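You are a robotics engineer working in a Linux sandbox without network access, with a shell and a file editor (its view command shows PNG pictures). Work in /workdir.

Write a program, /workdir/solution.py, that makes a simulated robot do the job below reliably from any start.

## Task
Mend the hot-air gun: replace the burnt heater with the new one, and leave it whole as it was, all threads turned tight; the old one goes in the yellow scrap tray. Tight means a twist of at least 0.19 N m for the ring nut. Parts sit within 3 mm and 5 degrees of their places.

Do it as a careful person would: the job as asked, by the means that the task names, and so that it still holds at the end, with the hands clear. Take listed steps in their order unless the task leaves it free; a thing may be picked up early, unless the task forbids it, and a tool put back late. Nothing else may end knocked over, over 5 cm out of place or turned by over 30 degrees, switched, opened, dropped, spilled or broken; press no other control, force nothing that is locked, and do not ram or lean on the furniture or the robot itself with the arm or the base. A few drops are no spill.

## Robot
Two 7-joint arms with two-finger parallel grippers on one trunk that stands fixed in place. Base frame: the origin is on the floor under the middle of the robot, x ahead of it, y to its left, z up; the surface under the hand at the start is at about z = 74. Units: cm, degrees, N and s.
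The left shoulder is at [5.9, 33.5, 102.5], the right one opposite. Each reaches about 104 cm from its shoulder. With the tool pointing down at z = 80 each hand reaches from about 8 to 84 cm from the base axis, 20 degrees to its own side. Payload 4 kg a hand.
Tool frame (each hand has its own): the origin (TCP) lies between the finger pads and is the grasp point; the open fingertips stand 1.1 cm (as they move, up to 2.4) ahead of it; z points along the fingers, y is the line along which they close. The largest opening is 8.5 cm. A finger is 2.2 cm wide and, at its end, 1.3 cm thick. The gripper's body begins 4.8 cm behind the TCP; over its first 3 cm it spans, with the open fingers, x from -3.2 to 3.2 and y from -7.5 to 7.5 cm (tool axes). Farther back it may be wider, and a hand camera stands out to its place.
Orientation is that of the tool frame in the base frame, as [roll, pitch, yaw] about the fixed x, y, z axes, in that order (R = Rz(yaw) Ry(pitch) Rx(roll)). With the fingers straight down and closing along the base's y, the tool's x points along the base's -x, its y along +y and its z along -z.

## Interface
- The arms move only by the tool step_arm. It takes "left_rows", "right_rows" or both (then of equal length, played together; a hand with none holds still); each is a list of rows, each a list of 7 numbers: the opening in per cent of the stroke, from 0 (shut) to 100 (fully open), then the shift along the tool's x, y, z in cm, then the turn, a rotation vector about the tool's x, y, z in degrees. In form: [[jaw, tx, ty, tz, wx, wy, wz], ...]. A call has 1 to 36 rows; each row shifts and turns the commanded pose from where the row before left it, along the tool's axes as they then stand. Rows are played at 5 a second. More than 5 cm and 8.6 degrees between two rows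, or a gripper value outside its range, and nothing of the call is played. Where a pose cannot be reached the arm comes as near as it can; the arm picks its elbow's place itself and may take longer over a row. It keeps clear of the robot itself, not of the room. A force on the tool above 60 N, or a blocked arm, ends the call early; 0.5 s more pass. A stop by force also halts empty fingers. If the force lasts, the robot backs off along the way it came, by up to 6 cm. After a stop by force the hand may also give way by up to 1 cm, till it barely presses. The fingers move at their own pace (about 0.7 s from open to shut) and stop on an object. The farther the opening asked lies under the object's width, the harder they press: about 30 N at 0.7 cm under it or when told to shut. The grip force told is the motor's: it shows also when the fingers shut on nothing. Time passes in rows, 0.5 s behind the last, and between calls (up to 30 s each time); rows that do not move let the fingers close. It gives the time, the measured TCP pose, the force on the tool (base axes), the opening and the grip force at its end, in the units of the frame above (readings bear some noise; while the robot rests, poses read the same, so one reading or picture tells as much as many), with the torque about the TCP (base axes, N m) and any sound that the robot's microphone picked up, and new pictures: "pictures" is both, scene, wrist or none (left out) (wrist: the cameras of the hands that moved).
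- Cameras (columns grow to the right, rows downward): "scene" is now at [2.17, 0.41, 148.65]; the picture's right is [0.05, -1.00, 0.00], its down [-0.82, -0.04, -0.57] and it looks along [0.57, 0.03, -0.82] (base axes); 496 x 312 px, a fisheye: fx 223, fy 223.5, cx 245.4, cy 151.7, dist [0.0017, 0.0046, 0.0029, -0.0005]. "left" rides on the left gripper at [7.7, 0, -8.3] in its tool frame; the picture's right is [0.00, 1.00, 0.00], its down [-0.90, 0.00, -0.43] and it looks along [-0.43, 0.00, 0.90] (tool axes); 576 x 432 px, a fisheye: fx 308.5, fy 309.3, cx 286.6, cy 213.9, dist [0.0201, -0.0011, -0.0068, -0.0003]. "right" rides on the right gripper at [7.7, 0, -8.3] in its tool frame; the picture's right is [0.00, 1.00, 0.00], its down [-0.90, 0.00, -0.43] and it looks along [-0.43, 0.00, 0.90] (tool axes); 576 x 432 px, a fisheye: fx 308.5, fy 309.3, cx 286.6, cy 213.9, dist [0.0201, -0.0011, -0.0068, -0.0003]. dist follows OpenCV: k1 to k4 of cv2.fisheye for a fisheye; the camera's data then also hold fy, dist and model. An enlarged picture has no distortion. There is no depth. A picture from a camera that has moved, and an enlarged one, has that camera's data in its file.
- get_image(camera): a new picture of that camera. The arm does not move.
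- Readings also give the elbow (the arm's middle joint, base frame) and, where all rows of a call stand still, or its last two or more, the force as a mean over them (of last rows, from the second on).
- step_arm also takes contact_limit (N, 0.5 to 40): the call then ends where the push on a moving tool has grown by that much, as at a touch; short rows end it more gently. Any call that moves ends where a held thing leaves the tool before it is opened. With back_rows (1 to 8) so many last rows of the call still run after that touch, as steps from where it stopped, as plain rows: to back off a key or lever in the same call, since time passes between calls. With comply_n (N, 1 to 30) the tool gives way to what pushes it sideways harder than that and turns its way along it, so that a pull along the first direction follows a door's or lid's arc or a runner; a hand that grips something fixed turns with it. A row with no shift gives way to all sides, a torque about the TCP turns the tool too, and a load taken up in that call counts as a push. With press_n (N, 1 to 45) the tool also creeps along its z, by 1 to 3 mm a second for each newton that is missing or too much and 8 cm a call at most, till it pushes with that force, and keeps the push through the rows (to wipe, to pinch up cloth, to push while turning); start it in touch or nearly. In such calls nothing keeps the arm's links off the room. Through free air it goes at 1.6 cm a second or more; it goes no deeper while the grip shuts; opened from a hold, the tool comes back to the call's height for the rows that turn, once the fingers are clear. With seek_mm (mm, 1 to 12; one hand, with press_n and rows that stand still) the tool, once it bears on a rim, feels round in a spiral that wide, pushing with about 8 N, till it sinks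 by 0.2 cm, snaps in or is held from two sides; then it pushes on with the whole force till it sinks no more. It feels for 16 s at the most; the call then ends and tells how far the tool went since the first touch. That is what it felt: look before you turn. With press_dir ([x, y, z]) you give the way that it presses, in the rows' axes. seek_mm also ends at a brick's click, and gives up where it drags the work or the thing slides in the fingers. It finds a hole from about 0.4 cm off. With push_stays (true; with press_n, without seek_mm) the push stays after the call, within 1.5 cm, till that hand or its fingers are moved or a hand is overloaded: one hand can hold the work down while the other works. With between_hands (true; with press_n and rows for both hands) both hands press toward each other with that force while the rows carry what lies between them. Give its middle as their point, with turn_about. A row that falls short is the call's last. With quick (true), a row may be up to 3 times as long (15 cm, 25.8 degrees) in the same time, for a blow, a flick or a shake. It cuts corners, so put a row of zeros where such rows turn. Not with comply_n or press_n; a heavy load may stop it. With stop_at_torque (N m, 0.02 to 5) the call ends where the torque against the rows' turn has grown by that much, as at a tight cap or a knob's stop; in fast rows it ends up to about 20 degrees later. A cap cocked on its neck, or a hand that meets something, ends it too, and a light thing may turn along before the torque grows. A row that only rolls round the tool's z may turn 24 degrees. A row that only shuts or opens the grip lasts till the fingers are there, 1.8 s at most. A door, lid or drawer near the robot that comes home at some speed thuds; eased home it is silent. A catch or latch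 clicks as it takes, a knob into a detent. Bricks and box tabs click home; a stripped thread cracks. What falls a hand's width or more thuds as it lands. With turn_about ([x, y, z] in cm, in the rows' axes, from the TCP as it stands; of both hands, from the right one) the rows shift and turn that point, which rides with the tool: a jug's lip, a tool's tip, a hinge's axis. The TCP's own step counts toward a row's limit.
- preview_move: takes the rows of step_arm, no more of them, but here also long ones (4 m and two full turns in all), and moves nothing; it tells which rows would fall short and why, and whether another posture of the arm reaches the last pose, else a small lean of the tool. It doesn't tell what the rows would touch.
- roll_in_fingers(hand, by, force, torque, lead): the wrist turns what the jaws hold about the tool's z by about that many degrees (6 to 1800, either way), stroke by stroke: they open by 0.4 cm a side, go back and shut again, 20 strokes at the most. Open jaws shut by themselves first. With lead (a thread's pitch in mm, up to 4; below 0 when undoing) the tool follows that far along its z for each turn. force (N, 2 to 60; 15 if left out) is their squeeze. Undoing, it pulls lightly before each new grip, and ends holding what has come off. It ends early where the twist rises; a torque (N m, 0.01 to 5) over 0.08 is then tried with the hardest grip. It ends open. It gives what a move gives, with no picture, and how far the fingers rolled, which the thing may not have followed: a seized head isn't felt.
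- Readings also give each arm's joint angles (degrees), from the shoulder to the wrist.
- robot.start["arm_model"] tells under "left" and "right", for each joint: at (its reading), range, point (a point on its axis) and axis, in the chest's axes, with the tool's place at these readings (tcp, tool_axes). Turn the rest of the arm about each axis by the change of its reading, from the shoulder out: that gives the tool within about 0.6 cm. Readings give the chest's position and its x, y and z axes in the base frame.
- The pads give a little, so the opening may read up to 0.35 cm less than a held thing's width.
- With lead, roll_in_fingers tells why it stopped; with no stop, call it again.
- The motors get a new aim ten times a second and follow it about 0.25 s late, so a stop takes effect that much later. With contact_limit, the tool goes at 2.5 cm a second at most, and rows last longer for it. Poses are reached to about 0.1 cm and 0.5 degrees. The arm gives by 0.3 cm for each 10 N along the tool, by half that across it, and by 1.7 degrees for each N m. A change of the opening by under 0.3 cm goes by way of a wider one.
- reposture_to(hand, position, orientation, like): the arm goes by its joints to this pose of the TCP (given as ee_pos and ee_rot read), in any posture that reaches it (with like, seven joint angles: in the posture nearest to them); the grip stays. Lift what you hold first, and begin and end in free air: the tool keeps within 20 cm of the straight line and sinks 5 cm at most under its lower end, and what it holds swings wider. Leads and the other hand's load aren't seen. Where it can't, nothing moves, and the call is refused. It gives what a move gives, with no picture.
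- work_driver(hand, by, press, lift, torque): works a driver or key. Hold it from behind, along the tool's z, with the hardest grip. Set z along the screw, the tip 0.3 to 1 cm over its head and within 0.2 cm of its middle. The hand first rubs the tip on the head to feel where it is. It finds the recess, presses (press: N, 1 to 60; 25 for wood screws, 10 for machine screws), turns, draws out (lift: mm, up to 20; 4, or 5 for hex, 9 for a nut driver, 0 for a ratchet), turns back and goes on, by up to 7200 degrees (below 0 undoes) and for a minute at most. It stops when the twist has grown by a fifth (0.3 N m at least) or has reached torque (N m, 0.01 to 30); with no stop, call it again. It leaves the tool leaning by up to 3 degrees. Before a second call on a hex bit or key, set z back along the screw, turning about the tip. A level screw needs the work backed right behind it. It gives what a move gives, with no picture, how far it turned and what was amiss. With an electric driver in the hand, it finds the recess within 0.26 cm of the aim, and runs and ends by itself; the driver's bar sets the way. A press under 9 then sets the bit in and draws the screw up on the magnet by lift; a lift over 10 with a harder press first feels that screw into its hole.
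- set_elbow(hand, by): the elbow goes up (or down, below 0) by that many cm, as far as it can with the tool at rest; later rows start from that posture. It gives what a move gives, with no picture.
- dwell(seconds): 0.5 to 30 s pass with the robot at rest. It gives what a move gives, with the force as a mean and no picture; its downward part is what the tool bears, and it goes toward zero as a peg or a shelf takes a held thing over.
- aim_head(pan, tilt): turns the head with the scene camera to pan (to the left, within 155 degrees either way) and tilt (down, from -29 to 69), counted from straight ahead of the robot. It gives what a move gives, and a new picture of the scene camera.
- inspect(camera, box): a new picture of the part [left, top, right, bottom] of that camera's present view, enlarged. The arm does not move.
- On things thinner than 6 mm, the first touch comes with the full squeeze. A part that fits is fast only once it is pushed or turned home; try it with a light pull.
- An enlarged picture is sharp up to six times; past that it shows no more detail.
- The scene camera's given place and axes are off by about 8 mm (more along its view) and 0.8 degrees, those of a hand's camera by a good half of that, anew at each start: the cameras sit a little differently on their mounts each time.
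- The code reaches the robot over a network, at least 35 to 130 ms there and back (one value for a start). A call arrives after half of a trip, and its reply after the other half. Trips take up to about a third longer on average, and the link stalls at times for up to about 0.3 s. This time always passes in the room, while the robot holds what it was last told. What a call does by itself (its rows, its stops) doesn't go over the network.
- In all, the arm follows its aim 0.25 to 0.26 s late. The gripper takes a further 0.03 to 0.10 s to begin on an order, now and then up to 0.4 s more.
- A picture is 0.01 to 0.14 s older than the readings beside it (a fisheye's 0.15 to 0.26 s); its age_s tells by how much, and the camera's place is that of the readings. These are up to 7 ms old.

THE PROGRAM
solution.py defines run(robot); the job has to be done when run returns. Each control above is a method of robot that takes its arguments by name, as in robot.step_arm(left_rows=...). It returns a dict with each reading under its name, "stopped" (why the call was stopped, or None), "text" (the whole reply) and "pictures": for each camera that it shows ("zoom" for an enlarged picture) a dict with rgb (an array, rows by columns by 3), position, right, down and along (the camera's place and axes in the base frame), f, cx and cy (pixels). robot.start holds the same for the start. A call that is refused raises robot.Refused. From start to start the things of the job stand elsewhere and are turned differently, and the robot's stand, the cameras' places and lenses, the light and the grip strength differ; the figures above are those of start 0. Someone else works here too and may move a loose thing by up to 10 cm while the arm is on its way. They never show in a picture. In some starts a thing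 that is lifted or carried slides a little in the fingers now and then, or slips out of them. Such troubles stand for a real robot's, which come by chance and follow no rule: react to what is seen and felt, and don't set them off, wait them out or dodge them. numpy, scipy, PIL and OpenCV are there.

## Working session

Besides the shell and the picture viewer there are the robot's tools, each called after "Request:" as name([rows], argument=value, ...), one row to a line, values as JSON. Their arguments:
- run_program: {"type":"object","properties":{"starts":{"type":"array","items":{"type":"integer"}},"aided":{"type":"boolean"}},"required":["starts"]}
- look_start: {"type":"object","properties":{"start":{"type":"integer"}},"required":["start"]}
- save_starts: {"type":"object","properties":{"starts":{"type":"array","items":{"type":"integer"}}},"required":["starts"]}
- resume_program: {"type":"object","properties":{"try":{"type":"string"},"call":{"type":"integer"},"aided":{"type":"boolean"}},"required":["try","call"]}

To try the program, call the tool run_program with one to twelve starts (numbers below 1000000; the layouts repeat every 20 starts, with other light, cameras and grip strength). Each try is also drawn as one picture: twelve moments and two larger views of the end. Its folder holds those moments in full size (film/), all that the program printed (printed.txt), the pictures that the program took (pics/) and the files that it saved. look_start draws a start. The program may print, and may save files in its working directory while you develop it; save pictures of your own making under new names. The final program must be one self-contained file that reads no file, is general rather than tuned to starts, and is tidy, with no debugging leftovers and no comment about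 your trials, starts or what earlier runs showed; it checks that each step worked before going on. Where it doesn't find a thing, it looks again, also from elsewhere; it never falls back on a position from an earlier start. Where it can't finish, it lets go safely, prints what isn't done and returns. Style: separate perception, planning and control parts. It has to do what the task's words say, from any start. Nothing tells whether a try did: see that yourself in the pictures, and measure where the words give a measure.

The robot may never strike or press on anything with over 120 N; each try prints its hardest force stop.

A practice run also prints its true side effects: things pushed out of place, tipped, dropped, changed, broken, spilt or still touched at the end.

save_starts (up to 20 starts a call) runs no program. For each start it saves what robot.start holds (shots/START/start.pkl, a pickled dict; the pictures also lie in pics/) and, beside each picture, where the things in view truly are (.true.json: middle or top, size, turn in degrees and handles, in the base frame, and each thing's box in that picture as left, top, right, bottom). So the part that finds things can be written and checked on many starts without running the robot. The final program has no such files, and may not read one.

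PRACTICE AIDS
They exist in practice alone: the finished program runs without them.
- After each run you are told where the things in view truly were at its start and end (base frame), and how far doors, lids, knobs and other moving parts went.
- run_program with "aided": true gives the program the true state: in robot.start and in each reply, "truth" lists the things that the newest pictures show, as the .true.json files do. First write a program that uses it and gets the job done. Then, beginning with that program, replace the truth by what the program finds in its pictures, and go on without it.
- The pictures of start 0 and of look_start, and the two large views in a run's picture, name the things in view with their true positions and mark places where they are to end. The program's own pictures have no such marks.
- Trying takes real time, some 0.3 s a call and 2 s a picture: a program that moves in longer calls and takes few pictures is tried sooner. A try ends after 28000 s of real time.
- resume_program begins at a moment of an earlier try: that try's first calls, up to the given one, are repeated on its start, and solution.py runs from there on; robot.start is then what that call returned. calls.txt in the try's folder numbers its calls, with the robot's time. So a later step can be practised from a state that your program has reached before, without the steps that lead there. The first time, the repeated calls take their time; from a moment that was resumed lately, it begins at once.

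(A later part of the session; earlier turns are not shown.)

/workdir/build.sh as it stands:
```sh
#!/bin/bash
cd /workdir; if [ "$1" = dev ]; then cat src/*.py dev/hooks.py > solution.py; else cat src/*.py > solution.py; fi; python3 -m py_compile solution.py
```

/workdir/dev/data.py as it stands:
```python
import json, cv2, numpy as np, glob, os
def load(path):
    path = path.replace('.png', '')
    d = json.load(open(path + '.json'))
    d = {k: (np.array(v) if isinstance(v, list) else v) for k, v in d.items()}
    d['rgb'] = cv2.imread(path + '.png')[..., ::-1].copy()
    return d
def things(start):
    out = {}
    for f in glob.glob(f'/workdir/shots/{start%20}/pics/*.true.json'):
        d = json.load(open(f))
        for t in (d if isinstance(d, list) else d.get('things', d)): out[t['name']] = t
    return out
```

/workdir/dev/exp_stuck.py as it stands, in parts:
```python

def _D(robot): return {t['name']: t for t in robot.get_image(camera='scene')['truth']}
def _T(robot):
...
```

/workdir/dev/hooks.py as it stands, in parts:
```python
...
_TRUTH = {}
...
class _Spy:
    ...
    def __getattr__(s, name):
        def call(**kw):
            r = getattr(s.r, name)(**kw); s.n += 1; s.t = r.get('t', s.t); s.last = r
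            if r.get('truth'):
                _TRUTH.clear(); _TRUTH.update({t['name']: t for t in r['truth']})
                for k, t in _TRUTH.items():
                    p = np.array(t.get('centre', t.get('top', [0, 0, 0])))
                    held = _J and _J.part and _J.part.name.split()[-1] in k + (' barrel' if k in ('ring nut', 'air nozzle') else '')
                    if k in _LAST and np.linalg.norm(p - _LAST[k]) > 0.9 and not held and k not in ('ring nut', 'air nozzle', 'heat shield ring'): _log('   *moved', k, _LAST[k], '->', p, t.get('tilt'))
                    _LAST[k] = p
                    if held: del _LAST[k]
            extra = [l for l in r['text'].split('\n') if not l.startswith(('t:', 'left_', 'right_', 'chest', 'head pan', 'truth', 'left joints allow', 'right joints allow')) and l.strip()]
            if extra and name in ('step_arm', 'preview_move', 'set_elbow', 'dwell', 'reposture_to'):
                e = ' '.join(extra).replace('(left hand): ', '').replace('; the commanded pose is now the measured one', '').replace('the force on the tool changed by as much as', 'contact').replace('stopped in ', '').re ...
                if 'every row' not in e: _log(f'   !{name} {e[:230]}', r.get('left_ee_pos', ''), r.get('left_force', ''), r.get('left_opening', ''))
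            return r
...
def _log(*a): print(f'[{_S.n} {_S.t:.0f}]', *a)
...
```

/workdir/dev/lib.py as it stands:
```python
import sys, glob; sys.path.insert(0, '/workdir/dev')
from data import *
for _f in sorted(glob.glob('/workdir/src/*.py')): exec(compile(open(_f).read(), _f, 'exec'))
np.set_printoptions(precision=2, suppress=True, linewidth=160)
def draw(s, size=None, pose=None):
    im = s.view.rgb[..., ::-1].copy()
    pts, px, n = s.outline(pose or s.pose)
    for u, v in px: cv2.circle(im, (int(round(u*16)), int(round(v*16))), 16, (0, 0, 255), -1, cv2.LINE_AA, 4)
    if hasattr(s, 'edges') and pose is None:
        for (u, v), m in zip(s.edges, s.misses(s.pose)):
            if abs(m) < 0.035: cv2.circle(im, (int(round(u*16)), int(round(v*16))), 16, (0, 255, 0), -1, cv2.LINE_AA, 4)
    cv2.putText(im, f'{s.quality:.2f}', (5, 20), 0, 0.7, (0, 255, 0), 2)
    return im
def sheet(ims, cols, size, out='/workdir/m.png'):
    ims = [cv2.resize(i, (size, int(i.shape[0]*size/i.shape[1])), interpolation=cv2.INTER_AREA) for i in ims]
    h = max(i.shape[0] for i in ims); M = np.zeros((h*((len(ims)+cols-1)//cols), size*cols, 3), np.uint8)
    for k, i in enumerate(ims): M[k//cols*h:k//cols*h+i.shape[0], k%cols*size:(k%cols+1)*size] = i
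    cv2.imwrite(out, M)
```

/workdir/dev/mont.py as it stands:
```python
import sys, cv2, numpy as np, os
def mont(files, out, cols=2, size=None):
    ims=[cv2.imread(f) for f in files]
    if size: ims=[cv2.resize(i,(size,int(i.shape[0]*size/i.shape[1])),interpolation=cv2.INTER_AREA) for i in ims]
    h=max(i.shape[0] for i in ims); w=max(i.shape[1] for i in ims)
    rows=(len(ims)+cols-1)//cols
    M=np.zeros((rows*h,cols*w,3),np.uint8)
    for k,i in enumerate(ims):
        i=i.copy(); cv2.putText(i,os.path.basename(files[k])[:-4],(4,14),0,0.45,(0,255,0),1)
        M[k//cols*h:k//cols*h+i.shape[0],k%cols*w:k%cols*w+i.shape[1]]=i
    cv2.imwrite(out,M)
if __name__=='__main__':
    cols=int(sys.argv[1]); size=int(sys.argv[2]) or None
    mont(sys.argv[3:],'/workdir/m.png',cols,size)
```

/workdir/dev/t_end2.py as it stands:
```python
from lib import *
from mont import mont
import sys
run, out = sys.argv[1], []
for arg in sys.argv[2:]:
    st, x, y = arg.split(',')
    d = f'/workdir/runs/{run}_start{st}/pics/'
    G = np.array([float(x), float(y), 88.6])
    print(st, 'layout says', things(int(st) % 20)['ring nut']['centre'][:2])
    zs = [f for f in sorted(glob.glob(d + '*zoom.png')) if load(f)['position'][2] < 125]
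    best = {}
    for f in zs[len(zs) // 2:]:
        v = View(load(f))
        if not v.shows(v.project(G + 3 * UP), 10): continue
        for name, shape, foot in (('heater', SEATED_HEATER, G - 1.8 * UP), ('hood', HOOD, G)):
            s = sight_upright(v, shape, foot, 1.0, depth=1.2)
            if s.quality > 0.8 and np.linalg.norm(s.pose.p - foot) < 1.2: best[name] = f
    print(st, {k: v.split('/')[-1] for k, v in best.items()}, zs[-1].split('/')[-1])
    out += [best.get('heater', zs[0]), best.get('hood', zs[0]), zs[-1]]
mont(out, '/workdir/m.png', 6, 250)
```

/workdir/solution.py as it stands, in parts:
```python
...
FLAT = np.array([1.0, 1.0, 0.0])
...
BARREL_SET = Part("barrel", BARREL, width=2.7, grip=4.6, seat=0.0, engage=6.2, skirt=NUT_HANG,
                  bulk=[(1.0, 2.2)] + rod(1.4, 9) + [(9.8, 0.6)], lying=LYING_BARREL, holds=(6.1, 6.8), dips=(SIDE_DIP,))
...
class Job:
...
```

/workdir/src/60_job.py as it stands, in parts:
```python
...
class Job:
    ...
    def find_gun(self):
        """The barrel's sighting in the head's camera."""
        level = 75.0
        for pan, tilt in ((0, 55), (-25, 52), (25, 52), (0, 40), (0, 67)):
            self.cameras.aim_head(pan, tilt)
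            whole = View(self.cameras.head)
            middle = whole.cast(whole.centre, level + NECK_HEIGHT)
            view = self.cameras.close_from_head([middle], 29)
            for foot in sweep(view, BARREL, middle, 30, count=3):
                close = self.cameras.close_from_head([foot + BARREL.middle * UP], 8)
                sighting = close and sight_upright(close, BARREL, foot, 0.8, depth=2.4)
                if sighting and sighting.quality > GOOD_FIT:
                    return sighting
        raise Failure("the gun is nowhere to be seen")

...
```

```bash
cd /workdir; for s in 155 156 157 159 160 161 162 163 166 169 172 178; do echo -n "$s "; awk '{print $4}' runs/050_start$s/calls.txt | sed -e 's/step_arm/s/; s/inspect/i/; s/get_image/g/; s/preview_move/p/; s/reposture_to/R/; s/set_elbow/E/; s/aim_head/H/' | tr -d '\n' | sed -E 's/s{20,}/ NUT /g'; echo; done
cd dev; python3 - <<'E'
from lib import *
from mont import mont
d='/workdir/runs/050_start166/pics/'
zs=[f for f in sorted(glob.glob(d+'*zoom.png')) if load(f)['position'][2]<125 and 100<int(f.split('/')[-1][:3])]
print(len(zs))
mont(zs,'/workdir/m2.png',10,150)
E
sed -i "s/if s.quality > 0.8 and/if s.quality > 0.8 and (name == 'hood' or is_pale(s)) and/" t_end2.py; cp -r ../runs/049_start144 /tmp/050_start144; sed -i "s#d = f'/workdir/runs/{run}_start{st}/pics/'#d = glob.glob(f'/workdir/runs/{run}_start{st}/pics/')[-1]#" t_end2.py; rm -rf /tmp/050_start144; python3 t_end2.py '0[45][90]' 144,63.3,-2.5 155,48.3,2.5 161,48.3,-2.5 172,48.3,2.5
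```

```text
155 sHiiRsgisgisgissisiiisii NUT iissisiisiiisiisiisisssssisiisssiisisssssisiisssiipsigsssssgsiiisisssisiiisssssiisisssisiiisssssiisisssisiiisssssiisii NUT iss
156 sHiiRsgisgisgissisiiisii NUT iissisiisiiisiisiisisssssisiisssiisisssssisiisssiipsigsssssgsiiisisssisiiisssssiisisssisiiisssssiisisssisiiisssssssiisii NUT iss
157 sHiiRsgisgisgissisiiisii NUT iissisiisiiisiisiisisssssisiisssiisisssssisiisssiipsigsssssgsiiisisssisiiisssssiisisssisiiisssssiisisssisiiisssssiisii NUT iss
159 sHiiRsgisgisgissisiiisii NUT iissisiisiiisiisiisisssssisiisssiisisssssisiisssiipsigsssssgsiiisisssisiiisssssiisisssisiiisssssiisisssisiiisssssiisii NUT iss
160 sHiiRsgisgisgissisiiisii NUT iissisiisiiisiisiisisssssisiisssiisisssssisiisssiipsigsssssgsiiisisssisiiisssssiisisssisiiisssssiisisssisiiisssssiisii NUT iss
161 sHiiRsgisgisgissisiiisii NUT iissisiisiiisiisiisisssssisiisssiisisssssisiisssiippppssigsssssgsiiisisssisiiisssssiisisssisiiisssssiisisssisiiisssssiisii NUT iss
162 sHiiRsgisgisgissisiiisii NUT iissisiisiiisiisiisisssssisiisssiisisssssisiisssiipsigsssssgsiiisisssisiiisssssiisisssisiiisssssiisisssisiiisssssiisii NUT iss
163 sHiiRsgisgisgissisiiisii NUT iissisiisiiisiisiisisssssisiisssiisisssssisiisssiipsigsssssgsiiisisssisiiisssssiisisssisiiisssssiisisssisiiisssssiisii NUT iss
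166 sHiiRsgisgisgissisiiisii NUT iissisiisiiiisiisiiiisisiisisssssisiisssiisisssssisiisssiipsigsssssgsiiisisssisiiisssssiisisssisiiisssssiisisssisiiissssiiissssiiissssiiissssiiissssiiissssiiissssiiissssiiissssiiisssssiisii NUT iss
169 sHiiRsgisgisgissisiiisii NUT iissisiisiiiisiiisiiisiiisiisiisiisisssssisiisssiisisssssisiisssiipsigsssssgsiiisisssisiiisssssiisisssisiiisssssiisisssisiiisssssiisii NUT iss
172 sHiiRsgisgisgissisiiisii NUT iissisiisiiisiisiisisssssisiisssiisisssssisiisssiipsigsssssgsiiisisssisiiisssssiisisssisiiisssssiisisssisiiisssssiisii NUT iss
178 sHiiRsgisgisgissisiiisii NUT iissisiisiiisiisiisisssssisiisssiisisssssisiisssiipsigpsigsssssgsiiisisssisiiisssssiisisssisiiisssssiisisssisiiisssssiisii NUT iss
37
144 layout says [63.3, -2.5]
144 {'heater': '192_zoom.png', 'hood': '210_zoom.png'} 297_zoom.png
155 layout says [48.3, 2.5]
155 {'heater': '194_zoom.png', 'hood': '213_zoom.png'} 300_zoom.png
161 layout says [48.3, -2.5]
161 {'heater': '210_zoom.png', 'hood': '228_zoom.png'} 328_zoom.png
172 layout says [48.3, 2.5]
172 {'heater': '206_zoom.png', 'hood': '225_zoom.png'} 323_zoom.png
```

View /workdir/m.png

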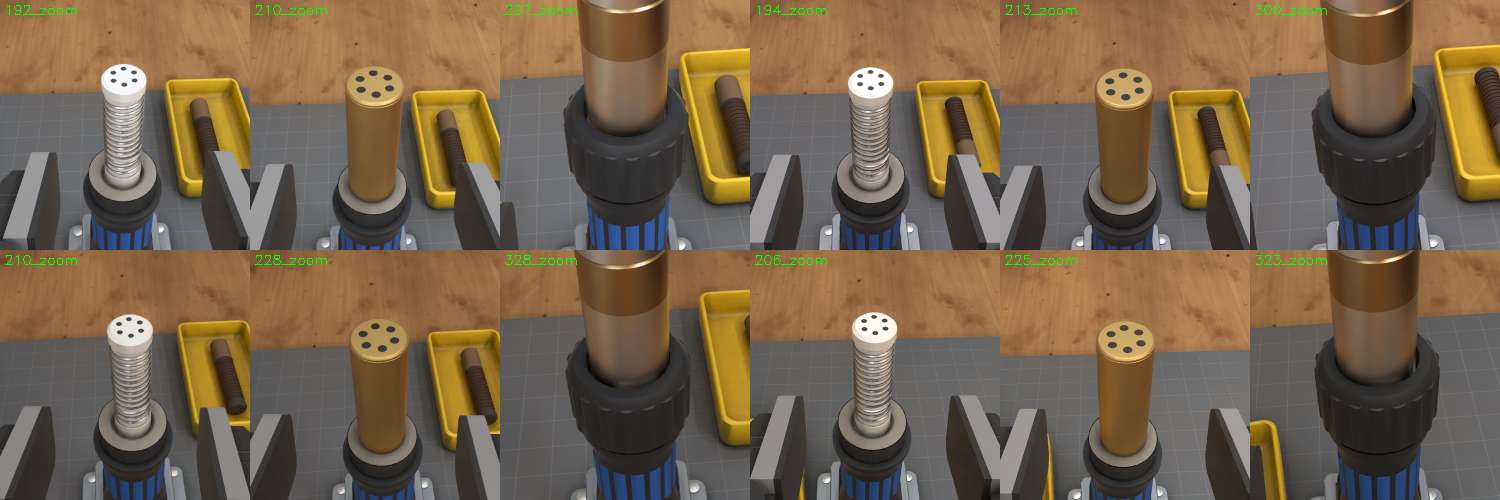

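View /workdir/m2.png

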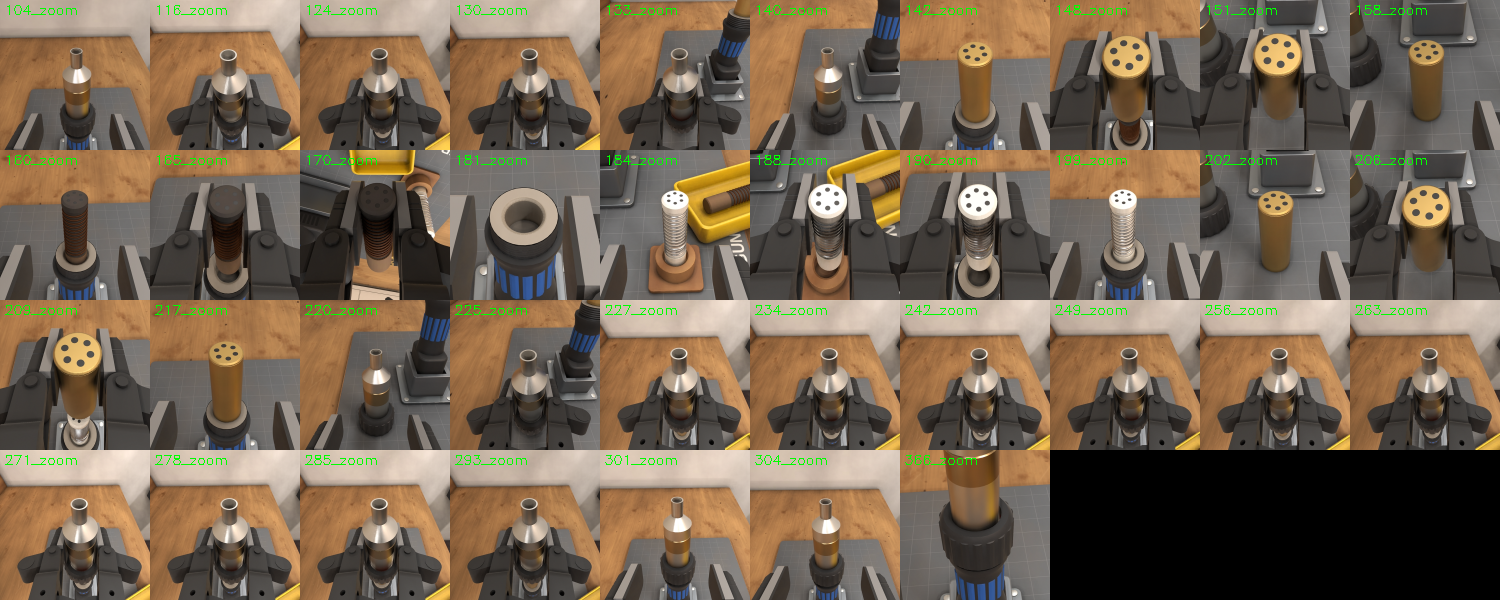

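```bash
cd /workdir; grep -n -A22 "^def plan_probe" src/40_planning.py; cat dev/hooks.py | head -120; ./build.sh dev
```

```text
402:def plan_probe(misses):
403-    """The offset from its expected place at which a part is likeliest to go in, given those at which it met a rim."""
404-    def bell(offsets, spread):
405-        return np.exp(-0.5 * (offsets ** 2).sum(1) / spread ** 2)
406-
407-    offsets = lattice((0.45, 0.45, 0), (0.05, 0.05, 1))
408-    chance = bell(offsets, 0.17) * np.prod([1 - 0.7 * bell(offsets - miss, 0.12) for miss in misses], axis=0)
409-    return offsets[chance.argmax()]
410-
411-
412-def plan_wiggles(tool):
413-    """Ways to twist and to rock the held barrel about its axis, each a list of poses; the gentler ones first."""
414-    pivot = tool.p - 3 * UP
415-    for twist, rock in ((2, 2.0), (3, 3.0)):
416-        steps = [*range(1, twist), *range(twist, -twist, -1), *range(-twist, 1)]
417-        yield [tool.turned(7.5 * step * UP, pivot) for step in steps]
418-        yield [tool.turned(rock * towards(azimuth), pivot) for azimuth in range(0, 720, 45)] + [tool]
419-
420-
421-def plan_route(bench, reach, start, goal, gap, load=None, but=()):
422-    """Corners of the lowest way to the goal (up, across, down) that keeps hand and load clear of things."""
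423-    balls = bench.balls(but=but)
424-    best = None


# ---- development hooks
np.set_printoptions(precision=2, suppress=True, linewidth=200)
_TRUTH = {}
_LAST = {}
def _name(shape, pose):
    if shape in (HEATER, SEATED_HEATER, LYING_HEATER):
        c = pose.along(3.9); d = lambda n: np.linalg.norm(c - _TRUTH[n]['centre']) if n in _TRUTH else 99
        return min(('new heater', 'burnt heater'), key=d), 3.9
    return {id(LYING_BARREL): ('steel barrel', 3.85), id(LYING_HOOD): ('mica hood', 3.1), id(BARREL): ('steel barrel', 3.85), id(HOOD): ('mica hood', 3.1), id(NECK): ('hot-air gun handle', -6.6)}.get(id(shape), ('?', 0))
class _Spy:
    def __init__(s, robot): s.r = robot; s.start = robot.start; s.Refused = robot.Refused; s.n = 0; s.t = 0
    def __getattr__(s, name):
        def call(**kw):
            r = getattr(s.r, name)(**kw); s.n += 1; s.t = r.get('t', s.t); s.last = r
            if r.get('truth'):
                _TRUTH.clear(); _TRUTH.update({t['name']: t for t in r['truth']})
                for k, t in _TRUTH.items():
                    p = np.array(t.get('centre', t.get('top', [0, 0, 0])))
                    held = _J and _J.part and _J.part.name.split()[-1] in k + (' barrel' if k in ('ring nut', 'air nozzle') else '')
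                    if k in _LAST and np.linalg.norm(p - _LAST[k]) > 0.9 and not held and k not in ('ring nut', 'air nozzle', 'heat shield ring'): _log('   *moved', k, _LAST[k], '->', p, t.get('tilt'))
                    _LAST[k] = p
                    if held: del _LAST[k]
            extra = [l for l in r['text'].split('\n') if not l.startswith(('t:', 'left_', 'right_', 'chest', 'head pan', 'truth', 'left joints allow', 'right joints allow')) and l.strip()]
            if extra and name in ('step_arm', 'preview_move', 'set_elbow', 'dwell', 'reposture_to'):
                e = ' '.join(extra).replace('(left hand): ', '').replace('; the commanded pose is now the measured one', '').replace('the force on the tool changed by as much as', 'contact').replace('stopped in ', '').replace(" was asked; the commanded pose now lies on the row's line, as far along as the tool got", '')
                if 'every row' not in e: _log(f'   !{name} {e[:230]}', r.get('left_ee_pos', ''), r.get('left_force', ''), r.get('left_opening', ''))
            return r
        return call
def _log(*a): print(f'[{_S.n} {_S.t:.0f}]', *a)
def _err(shape, pose):
    name, h = _name(shape, pose); t = _TRUTH.get(name)
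    return f"{name} err {pose.along(h) - t['centre']} tilt {pose.lean:.1f}/{t.get('tilt')}" if t and 'centre' in t else f'{name} at {pose.p} lean {pose.lean:.1f}'
def _wrap(cls, name, after):
    f = getattr(cls, name)
    def g(self, *a, **k):
        r = f(self, *a, **k); after(self, r, *a, **k); return r
    setattr(cls, name, g)
def _spy(name, after):
    f = globals()[name]
    def g(*a, **k):
        r = f(*a, **k); after(r, *a, **k); return r
    globals()[name] = g
_spy('sight_upright', lambda s, view, shape, foot, *a, **k: _log('  see', _err(shape, s.pose), f'q {s.quality:.2f} off {s.pose.p - foot}'))
_spy('sight_held', lambda s, view, tool, part, held: _log('  held', _err(part.shape, s.pose), f'q {s.quality:.2f} grip {(tool.inverse() @ s.pose).along(part.grip)} slid {(tool.inverse() @ s.pose).p - held.p}'))
_spy('fuse', lambda p, a, b: _log('    fused', _err(a.shape, p), f'q2 {b.quality:.2f} by {p.p - a.pose.p}'))
_spy('sight_perched', lambda s, view, shape, *a: _log('  perched', _err(shape, s.pose), f'q {s.quality:.2f}'))
_spy('find_lying', lambda s, view, shape, spot: _log('  lying', _err(shape, s.pose), f'q {s.quality:.2f} spot {spot}'))
def _near(s, view, shape, pose, *a, hand=None):
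    if hand: _log('  near', _err(shape, s.pose), f'q {s.quality:.2f}')
_spy('sight_lying', _near)
for _n in ('hood_is_down', 'tray_is_filled', 'is_pale', 'can_stand', 'shows_holes'): _spy(_n, lambda r, *a, _n=_n: _log('  ', _n, r))
_spy('find_tray', lambda s, *a: _log('  tray', s and (s.pose.p, round(bearing(s.pose.R[:, 0])), round(s.quality, 2)), _TRUTH.get('scrap yellow', {}).get('top')))
def _state(self, n, r): _log(n, r if r is not None else '', self.hand.pose.p, attitude_angles(self.hand.pose.R).round(), 'q', np.round(self.hand.reply['left_joint angles']), 'elbow', self.hand.elbow.round())
for _n in ('take', 'park', 'fit', 'discard', 'undo_nut', 'do_up_nut', 'pick_up', 'grip', 'recover_from_gun', 'lay_aside', 'recover', 'make_room'):
    if hasattr(Job, _n): _wrap(Job, _n, lambda self, r, *a, _n=_n, **k: _state(self, _n, r))
for _n in ('lower', 'nut_height'): _wrap(Job, _n, lambda self, r, *a, _n=_n, **k: _log(_n, round(r, 2)))
_wrap(Job, 'see_ribs', lambda self, r: _log('  ribs', r - self.bench.neck - (0 if self.ribs is None else self.ribs)))
_wrap(Job, 'hover_over', lambda self, r, part, pose, to_stand, *a: _log('hover', to_stand, r and (r.p, attitude_angles(r.R).round())))
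_ln = Job.leave_nut
def _leave(self): _log('twist', self.hand.torque[2]); _ln(self)
Job.leave_nut = _leave
_wrap(Job, 'survey', lambda self, r: _log('survey mount', self.cameras.mount, 'neck', self.bench.neck, 'head', self.cameras.head_mount, 'leaflet', self.bench.leaflet and (self.bench.leaflet.inward(self.bench.centre)[0].round(1), round(bearing(self.bench.leaflet.R[:, 0]))), 'usual', self.usual, 'swing', self.swing, 'spots', len(self.bench.spots), sum(s[2] < self.bench.level - 0.5 for s in self.bench.spots)))
_J = None
_wrap(Hand, 'take_posture', lambda self, r, *a: _log('posture', self.pose.p, np.round(self.reply['left_joint angles']), self.elbow))
_wrap(Job, '__init__', lambda self, r, *a: globals().update(_J=self))
def _steps(self, f=Job.steps):
    import traceback
    def guard(g):
        def h():
            try: g()
            except Dropped as d: _log('DROPPED', d); print('dropped:', d); raise
            except Exception: _log(traceback.format_exc().replace('\n', '\n[ ')); raise
        return h
    return [(n, guard(g)) for n, g in f(self)]
Job.steps = _steps
_wd = Job.withdraw
def _withdraw(self):
    _wd(self)
    if 'Stopped' in _BUF.getvalue():
        _S.get_image(camera='scene'); _log('end', {k: (t.get('centre'), t.get('tilt')) for k, t in _TRUTH.items()})
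        for v in self.overviews(): pass
Job.withdraw = _withdraw
_run = run
def run(robot):
    global _S, _BUF
    import io, contextlib, traceback, sys
    _S = _Spy(robot); _BUF = buf = io.StringIO()
    with contextlib.redirect_stdout(buf):
        try: _run(_S)
        except Exception: print(traceback.format_exc())
    open('log.txt', 'w').write(buf.getvalue())
    print('\n'.join(l[:160] for l in buf.getvalue().strip().split('\n') if not l.startswith('['))[-300:])
```

```bash
cd /workdir; cat > dev/exp_probe.py <<'E'

_lw = Job.lower
def _lower(self, goal, force=3.0):
    r = _lw(self, goal, force)
    if self.part is BARREL_SET and np.linalg.norm((goal.p - self.bench.neck) * FLAT) < 2:
        _S.get_image(camera='left')
        g = np.array(_TRUTH.get('hot-air gun handle', {}).get('centre', [0, 0, 0]))
        _log('PROBE left', round(r, 2), 'aim', ((self.hand.pose @ self.held).p - g)[:2], 'neck', (self.bench.neck - g)[:2],
             {k.split()[-1]: ((np.array(t['centre']) - g).round(2).tolist(), t.get('tilt')) for k, t in _TRUTH.items() if k in ('steel barrel', 'mica hood', 'heat shield ring', 'ring nut')})
    return r
Job.lower = _lower
E
cat src/*.py dev/hooks.py dev/exp_probe.py > solution.py
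```

```text
(no output)
```

Request:
run_program(starts=[166,127,124], aided=true)

```text
start 166: the program ran to its end; ended at 540 s after 262 calls; force stops 0; side effects: none; picture: runs/051_start166/film.png
truly, at the start (base frame, cm): new heater middle [50.3, 14.5, 79.2], turned -90.0 degrees; steel barrel middle [58.3, 2.5, 92.4], turned -90.0 degrees; air nozzle middle [58.3, 2.5, 97.0], turned -90.0 degrees; ring nut middle [58.3, 2.5, 89.0], turned -90.0 degrees; scrap yellow top [43.6, 6.9, 75.3], turned 22.0 degrees; yellow scrap tray middle [43.6, 6.9, 76.1], turned 22.0 degrees; hot-air gun handle middle [58.3, 2.5, 82.0], turned -90.0 degrees; hot-air gun board middle [57.3, 2.5, 76.5], turned -90.0 degrees
truly, at the end (base frame, cm): steel barrel middle [58.3, 2.5, 92.4], turned -91.0 degrees; heat shield ring middle [58.3, 2.5, 89.3], turned -91.0 degrees; air nozzle middle [58.3, 2.5, 97.0], turned -91.0 degrees; ring nut middle [58.3, 2.5, 89.0], turned 23.0 degrees; burnt heater middle [43.6, 6.7, 76.2], turned -68.0 degrees; scrap yellow top [43.6, 6.9, 75.3], turned 22.0 degrees; hot-air gun handle middle [58.3, 2.5, 82.0], turned -92.0 degrees; yellow scrap tray middle [43.6, 6.9, 76.1], turned 22.0 degrees; hot-air gun board middle [57.3, 2.5, 76.5], turned -90.0 degrees
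The gun is mended.

start 127: the program ran to its end; ended at 517 s after 258 calls; force stops 0; side effects: none; picture: runs/051_start127/film.png
truly, at the start (base frame, cm): new heater middle [40.3, 14.5, 79.2], turned -90.0 degrees; steel barrel middle [48.3, 2.5, 92.4], turned -90.0 degrees; air nozzle middle [48.3, 2.5, 97.0], turned -90.0 degrees; ring nut middle [48.3, 2.5, 89.0], turned -90.0 degrees; scrap yellow top [56.9, 2.9, 75.3], turned 104.0 degrees; hot-air gun handle middle [48.3, 2.5, 82.0], turned -90.0 degrees; hot-air gun board middle [47.3, 2.5, 76.5], turned -90.0 degrees; yellow scrap tray middle [56.9, 2.9, 76.1], turned 104.0 degrees
truly, at the end (base frame, cm): steel barrel middle [48.3, 2.5, 92.4], turned -90.0 degrees; heat shield ring middle [48.4, 2.5, 89.3], turned -88.0 degrees; air nozzle middle [48.3, 2.5, 97.0], turned -90.0 degrees; ring nut middle [48.3, 2.5, 89.0], turned 29.0 degrees; burnt heater middle [56.7, 2.7, 76.2], turned 20.0 degrees; scrap yellow top [56.9, 2.9, 75.3], turned 104.0 degrees; hot-air gun handle middle [48.3, 2.5, 82.0], turned -92.0 degrees; hot-air gun board middle [47.3, 2.5, 76.5], turned -90.0 degrees; yellow scrap tray middle [56.9, 2.9, 76.1], turned 104.0 degrees; hot-air gun leaflet middle [80.6, 24.5, 87.3], turned -88.0 degrees
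The gun is mended.

start 124: the program ran to its end; ended at 600 s after 294 calls; force stops 0; side effects: none; picture: runs/051_start124/film.png
truly, at the start (base frame, cm): new heater middle [55.3, 9.5, 79.2], turned -90.0 degrees; steel barrel middle [63.3, -2.5, 92.4], turned -90.0 degrees; air nozzle middle [63.3, -2.5, 97.0], turned -90.0 degrees; ring nut middle [63.3, -2.5, 89.0], turned -90.0 degrees; scrap yellow top [54.7, -15.3, 75.3], turned -90.0 degrees
truly, at the end (base frame, cm): steel barrel middle [63.4, -2.5, 92.4], turned -83.0 degrees; heat shield ring middle [63.4, -2.5, 89.3], turned -91.0 degrees; air nozzle middle [63.4, -2.5, 97.0], turned -83.0 degrees; ring nut middle [63.3, -2.5, 89.0], turned -121.0 degrees; burnt heater middle [54.8, -15.3, 76.2], turned -180.0 degrees; scrap yellow top [54.8, -15.3, 75.3], turned -90.0 degrees; hot-air gun handle middle [63.3, -2.5, 82.0], turned -91.0 degrees; hot-air gun board middle [62.4, -2.5, 76.5], turned -90.0 degrees; hot-air gun leaflet middle [91.3, 19.1, 87.3], turned -89.0 degrees
The gun is mended.
```

```bash
cd /workdir; ./build.sh; cmp solution.py keep/plain_048.py && echo restored; for s in 166 127 124; do echo == $s; grep PROBE runs/051_start$s/log.txt | cut -c1-260; done; grep -n "twist\|nut_height\|undo_nut\|do_up\|torque" runs/051_start124/log.txt | cut -c1-170
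```

```text
restored
== 166
[190 363] PROBE left 6.22 aim [-0.1  -0.27] neck [-0.03 -0.17] {'hood': ([0.0, -0.2, 9.7], 0), 'barrel': ([-0.2, -0.4, 16.6], 0), 'nut': ([-0.2, -0.3, 13.1], 0)}
[198 372] PROBE left 0.04 aim [-0.03  0.01] neck [-0.03 -0.07] {'hood': ([-0.1, -0.1, 9.7], 0), 'barrel': ([-0.1, -0.1, 10.5], 0), 'nut': ([0.0, 0.0, 7.6], 0)}
== 127
[190 349] PROBE left 0.01 aim [0.05 0.  ] neck [0.07 0.  ] {'hood': ([0.1, 0.0, 9.7], 0), 'barrel': ([0.1, 0.0, 10.5], 0), 'ring': ([0.1, 0.0, 7.3], 0), 'nut': ([0.0, 0.0, 7.6], 0)}
== 124
[91 215] PROBE left 1.76 aim [ 0.13 -0.1 ] neck [ 0.08 -0.03] {'barrel': ([0.1, 0.0, 10.5], 0), 'ring': ([0.1, 0.0, 7.3], 0), 'nut': ([0.0, 0.0, 7.6], 0)}
[233 441] PROBE left -0.06 aim [0.02 0.  ] neck [ 0.02 -0.06] {'hood': ([0.1, 0.0, 9.7], 0), 'barrel': ([0.1, 0.0, 10.5], 0), 'nut': ([0.0, 0.0, 7.6], 0)}
8:[20 28] nut_height -0.78
15:[74 196] twist -0.01
16:[77 200] undo_nut  [63.61  4.83 92.19] [88. 20. -0.] q [ -4.  59.  -6.  75. -70.  75. 132.] elbow [ 41.  36. 124.]
33:[116 272] twist 0.02
34:[119 277] undo_nut  [63.71  4.99 92.01] [88. 20. -0.] q [ -4.  59.  -6.  75. -69.  75. 131.] elbow [ 42.  36. 124.]
113:[286 589]    !step_arm row 6 the torque grew by the amount asked [63.42, -2.59, 89.27] [-1.1, -0.3, -0.1] 4.14
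114:[287 590] twist 0.51
115:[290 594] do_up_nut  [63.87  4.99 91.96] [87. 20. -0.] q [ -4.  60.  -5.  74. -70.  76. 131.] elbow [ 42.  36. 124.]
116:[292 596] nut_height -0.83
```

```bash
cd /workdir; sed -n 15,56p runs/051_start124/log.txt | cut -c1-190
```

```text
[74 196] twist -0.01
[77 200] undo_nut  [63.61  4.83 92.19] [88. 20. -0.] q [ -4.  59.  -6.  75. -70.  75. 132.] elbow [ 41.  36. 124.]
[79 202]   see steel barrel err [ 0.08 -0.05  0.11] tilt 0.5/0 q 0.93 off [ 0.03 -0.03 -0.04]
[80 202]     fused steel barrel err [ 0.08 -0.02  0.14] tilt 0.4/0 q2 0.76 by [0.   0.04 0.03]
[82 207] take  [63.43 -2.56 93.26] [88. 20. -0.] q [  3.  58.  -7.  74. -73.  70. 129.] elbow [ 41.  32. 125.]
[83 207]   ribs [ 0.01 -0.03  0.  ]
[85 209]   ribs [ 0.02 -0.01  0.  ]
[86 209]   ribs [ 0.02 -0.    0.  ]
[87 211]    *moved hot-air gun handle [63.3 -2.5 82. ] -> [63.3 -2.5 84.1] 0
[88 211]   ribs [ 1.97 -0.08  0.  ]
[89 214]    *moved hot-air gun handle [63.3 -2.5 84.1] -> [63.3 -2.5 82. ] 0
[89 214]    !step_arm row 9 contact [63.42, -2.62, 95.07] [-0.2, -0.2, -0.9] 2.63
[90 215] lower 1.76
[91 215] PROBE left 1.76 aim [ 0.13 -0.1 ] neck [ 0.08 -0.03] {'barrel': ([0.1, 0.0, 10.5], 0), 'ring': ([0.1, 0.0, 7.3], 0), 'nut': ([0.0, 0.0, 7.6], 0)}
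[94 218]   see steel barrel err [ 0.08 -0.06  0.13] tilt 0.5/0 q 0.94 off [ 0.07  0.02 -1.8 ]
[95 218]     fused steel barrel err [ 0.08 -0.01  0.17] tilt 0.4/0 q2 0.77 by [0.   0.06 0.04]
[97 220]   see steel barrel err [ 0.08 -0.01  0.1 ] tilt 0.4/0 q 0.92 off [-0.   -0.01 -0.07]
[98 220]     fused steel barrel err [0.08 0.   0.14] tilt 0.5/0 q2 0.79 by [0.   0.01 0.04]
[116 272] twist 0.02
[119 277] undo_nut  [63.71  4.99 92.01] [88. 20. -0.] q [ -4.  59.  -6.  75. -69.  75. 131.] elbow [ 42.  36. 124.]
[121 278]   see steel barrel err [ 0.11 -0.06  0.13] tilt 0.5/0 q 0.94 off [-0.08 -0.06 -0.01]
[122 278]     fused steel barrel err [ 0.11 -0.03  0.15] tilt 0.3/0 q2 0.77 by [0.01 0.05 0.02]
[124 285] take  [63.34 -2.51 93.3 ] [88. 20. -0.] q [  2.  58.  -7.  75. -73.  70. 129.] elbow [ 42.  32. 125.]
[125 285]   ribs [-0.08 -0.05  0.  ]
[127 287]   ribs [-0.04 -0.02  0.  ]
[128 287]   ribs [-0.05 -0.03  0.  ]
[130 289]   ribs [-0.04 -0.02  0.  ]
[131 289]    hood_is_down True
[132 289]   ribs [-0.03 -0.03  0.  ]
[134 291]   ribs [-0.04 -0.03  0.  ]
[135 291]    hood_is_down True
[137 292]   held steel barrel err [-0.06  0.01  0.07] tilt 0.4/0 q 0.91 grip [-0.14  0.09 -0.03] slid [-0.14  0.09 -0.04]
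[138 292]     fused steel barrel err [-0.06  0.01  0.12] tilt 0.6/0 q2 0.73 by [-0.01 -0.02  0.05]
[140 297]   held steel barrel err [-0.04 -0.08  0.03] tilt 0.6/0 q 0.89 grip [-0.14  0.09 -0.03] slid [-0.05 -0.01  0.  ]
[142 301]    !step_arm row 10 contact [65.02, 7.88, 79.6] [0.5, -0.8, 1.2] 2.64
[143 302] lower -0.1
[146 305]   see steel barrel err [ 0.09 -0.03  0.17] tilt 0.5/0 q 0.91 off [ 0.17 -0.08  0.14]
[146 305] park  [65.23 14.52 82.05] [88. 20. -0.] q [-12.  72.  -4.  66. -65.  81. 138.] elbow [ 45.  42. 116.]
[148 308]   see mica hood err [ 0.13 -0.    0.01] tilt 0.2/0 q 0.96 off [-0.    0.04 -0.07]
[149 308]     fused mica hood err [0.13 0.   0.05] tilt 0.4/0 q2 0.76 by [ 0.   -0.02  0.04]
[151 314] take  [63.48 -2.44 92.99] [88. 20.  0.] q [  2.  58.  -8.  75. -73.  69. 129.] elbow [ 42.  32. 125.]
[153 316]   held mica hood err [-0.03 -0.02  0.01] tilt 0.1/0 q 0.88 grip [-0.06  0.1   0.06] slid [-0.15  0.11 -0.  ]
```

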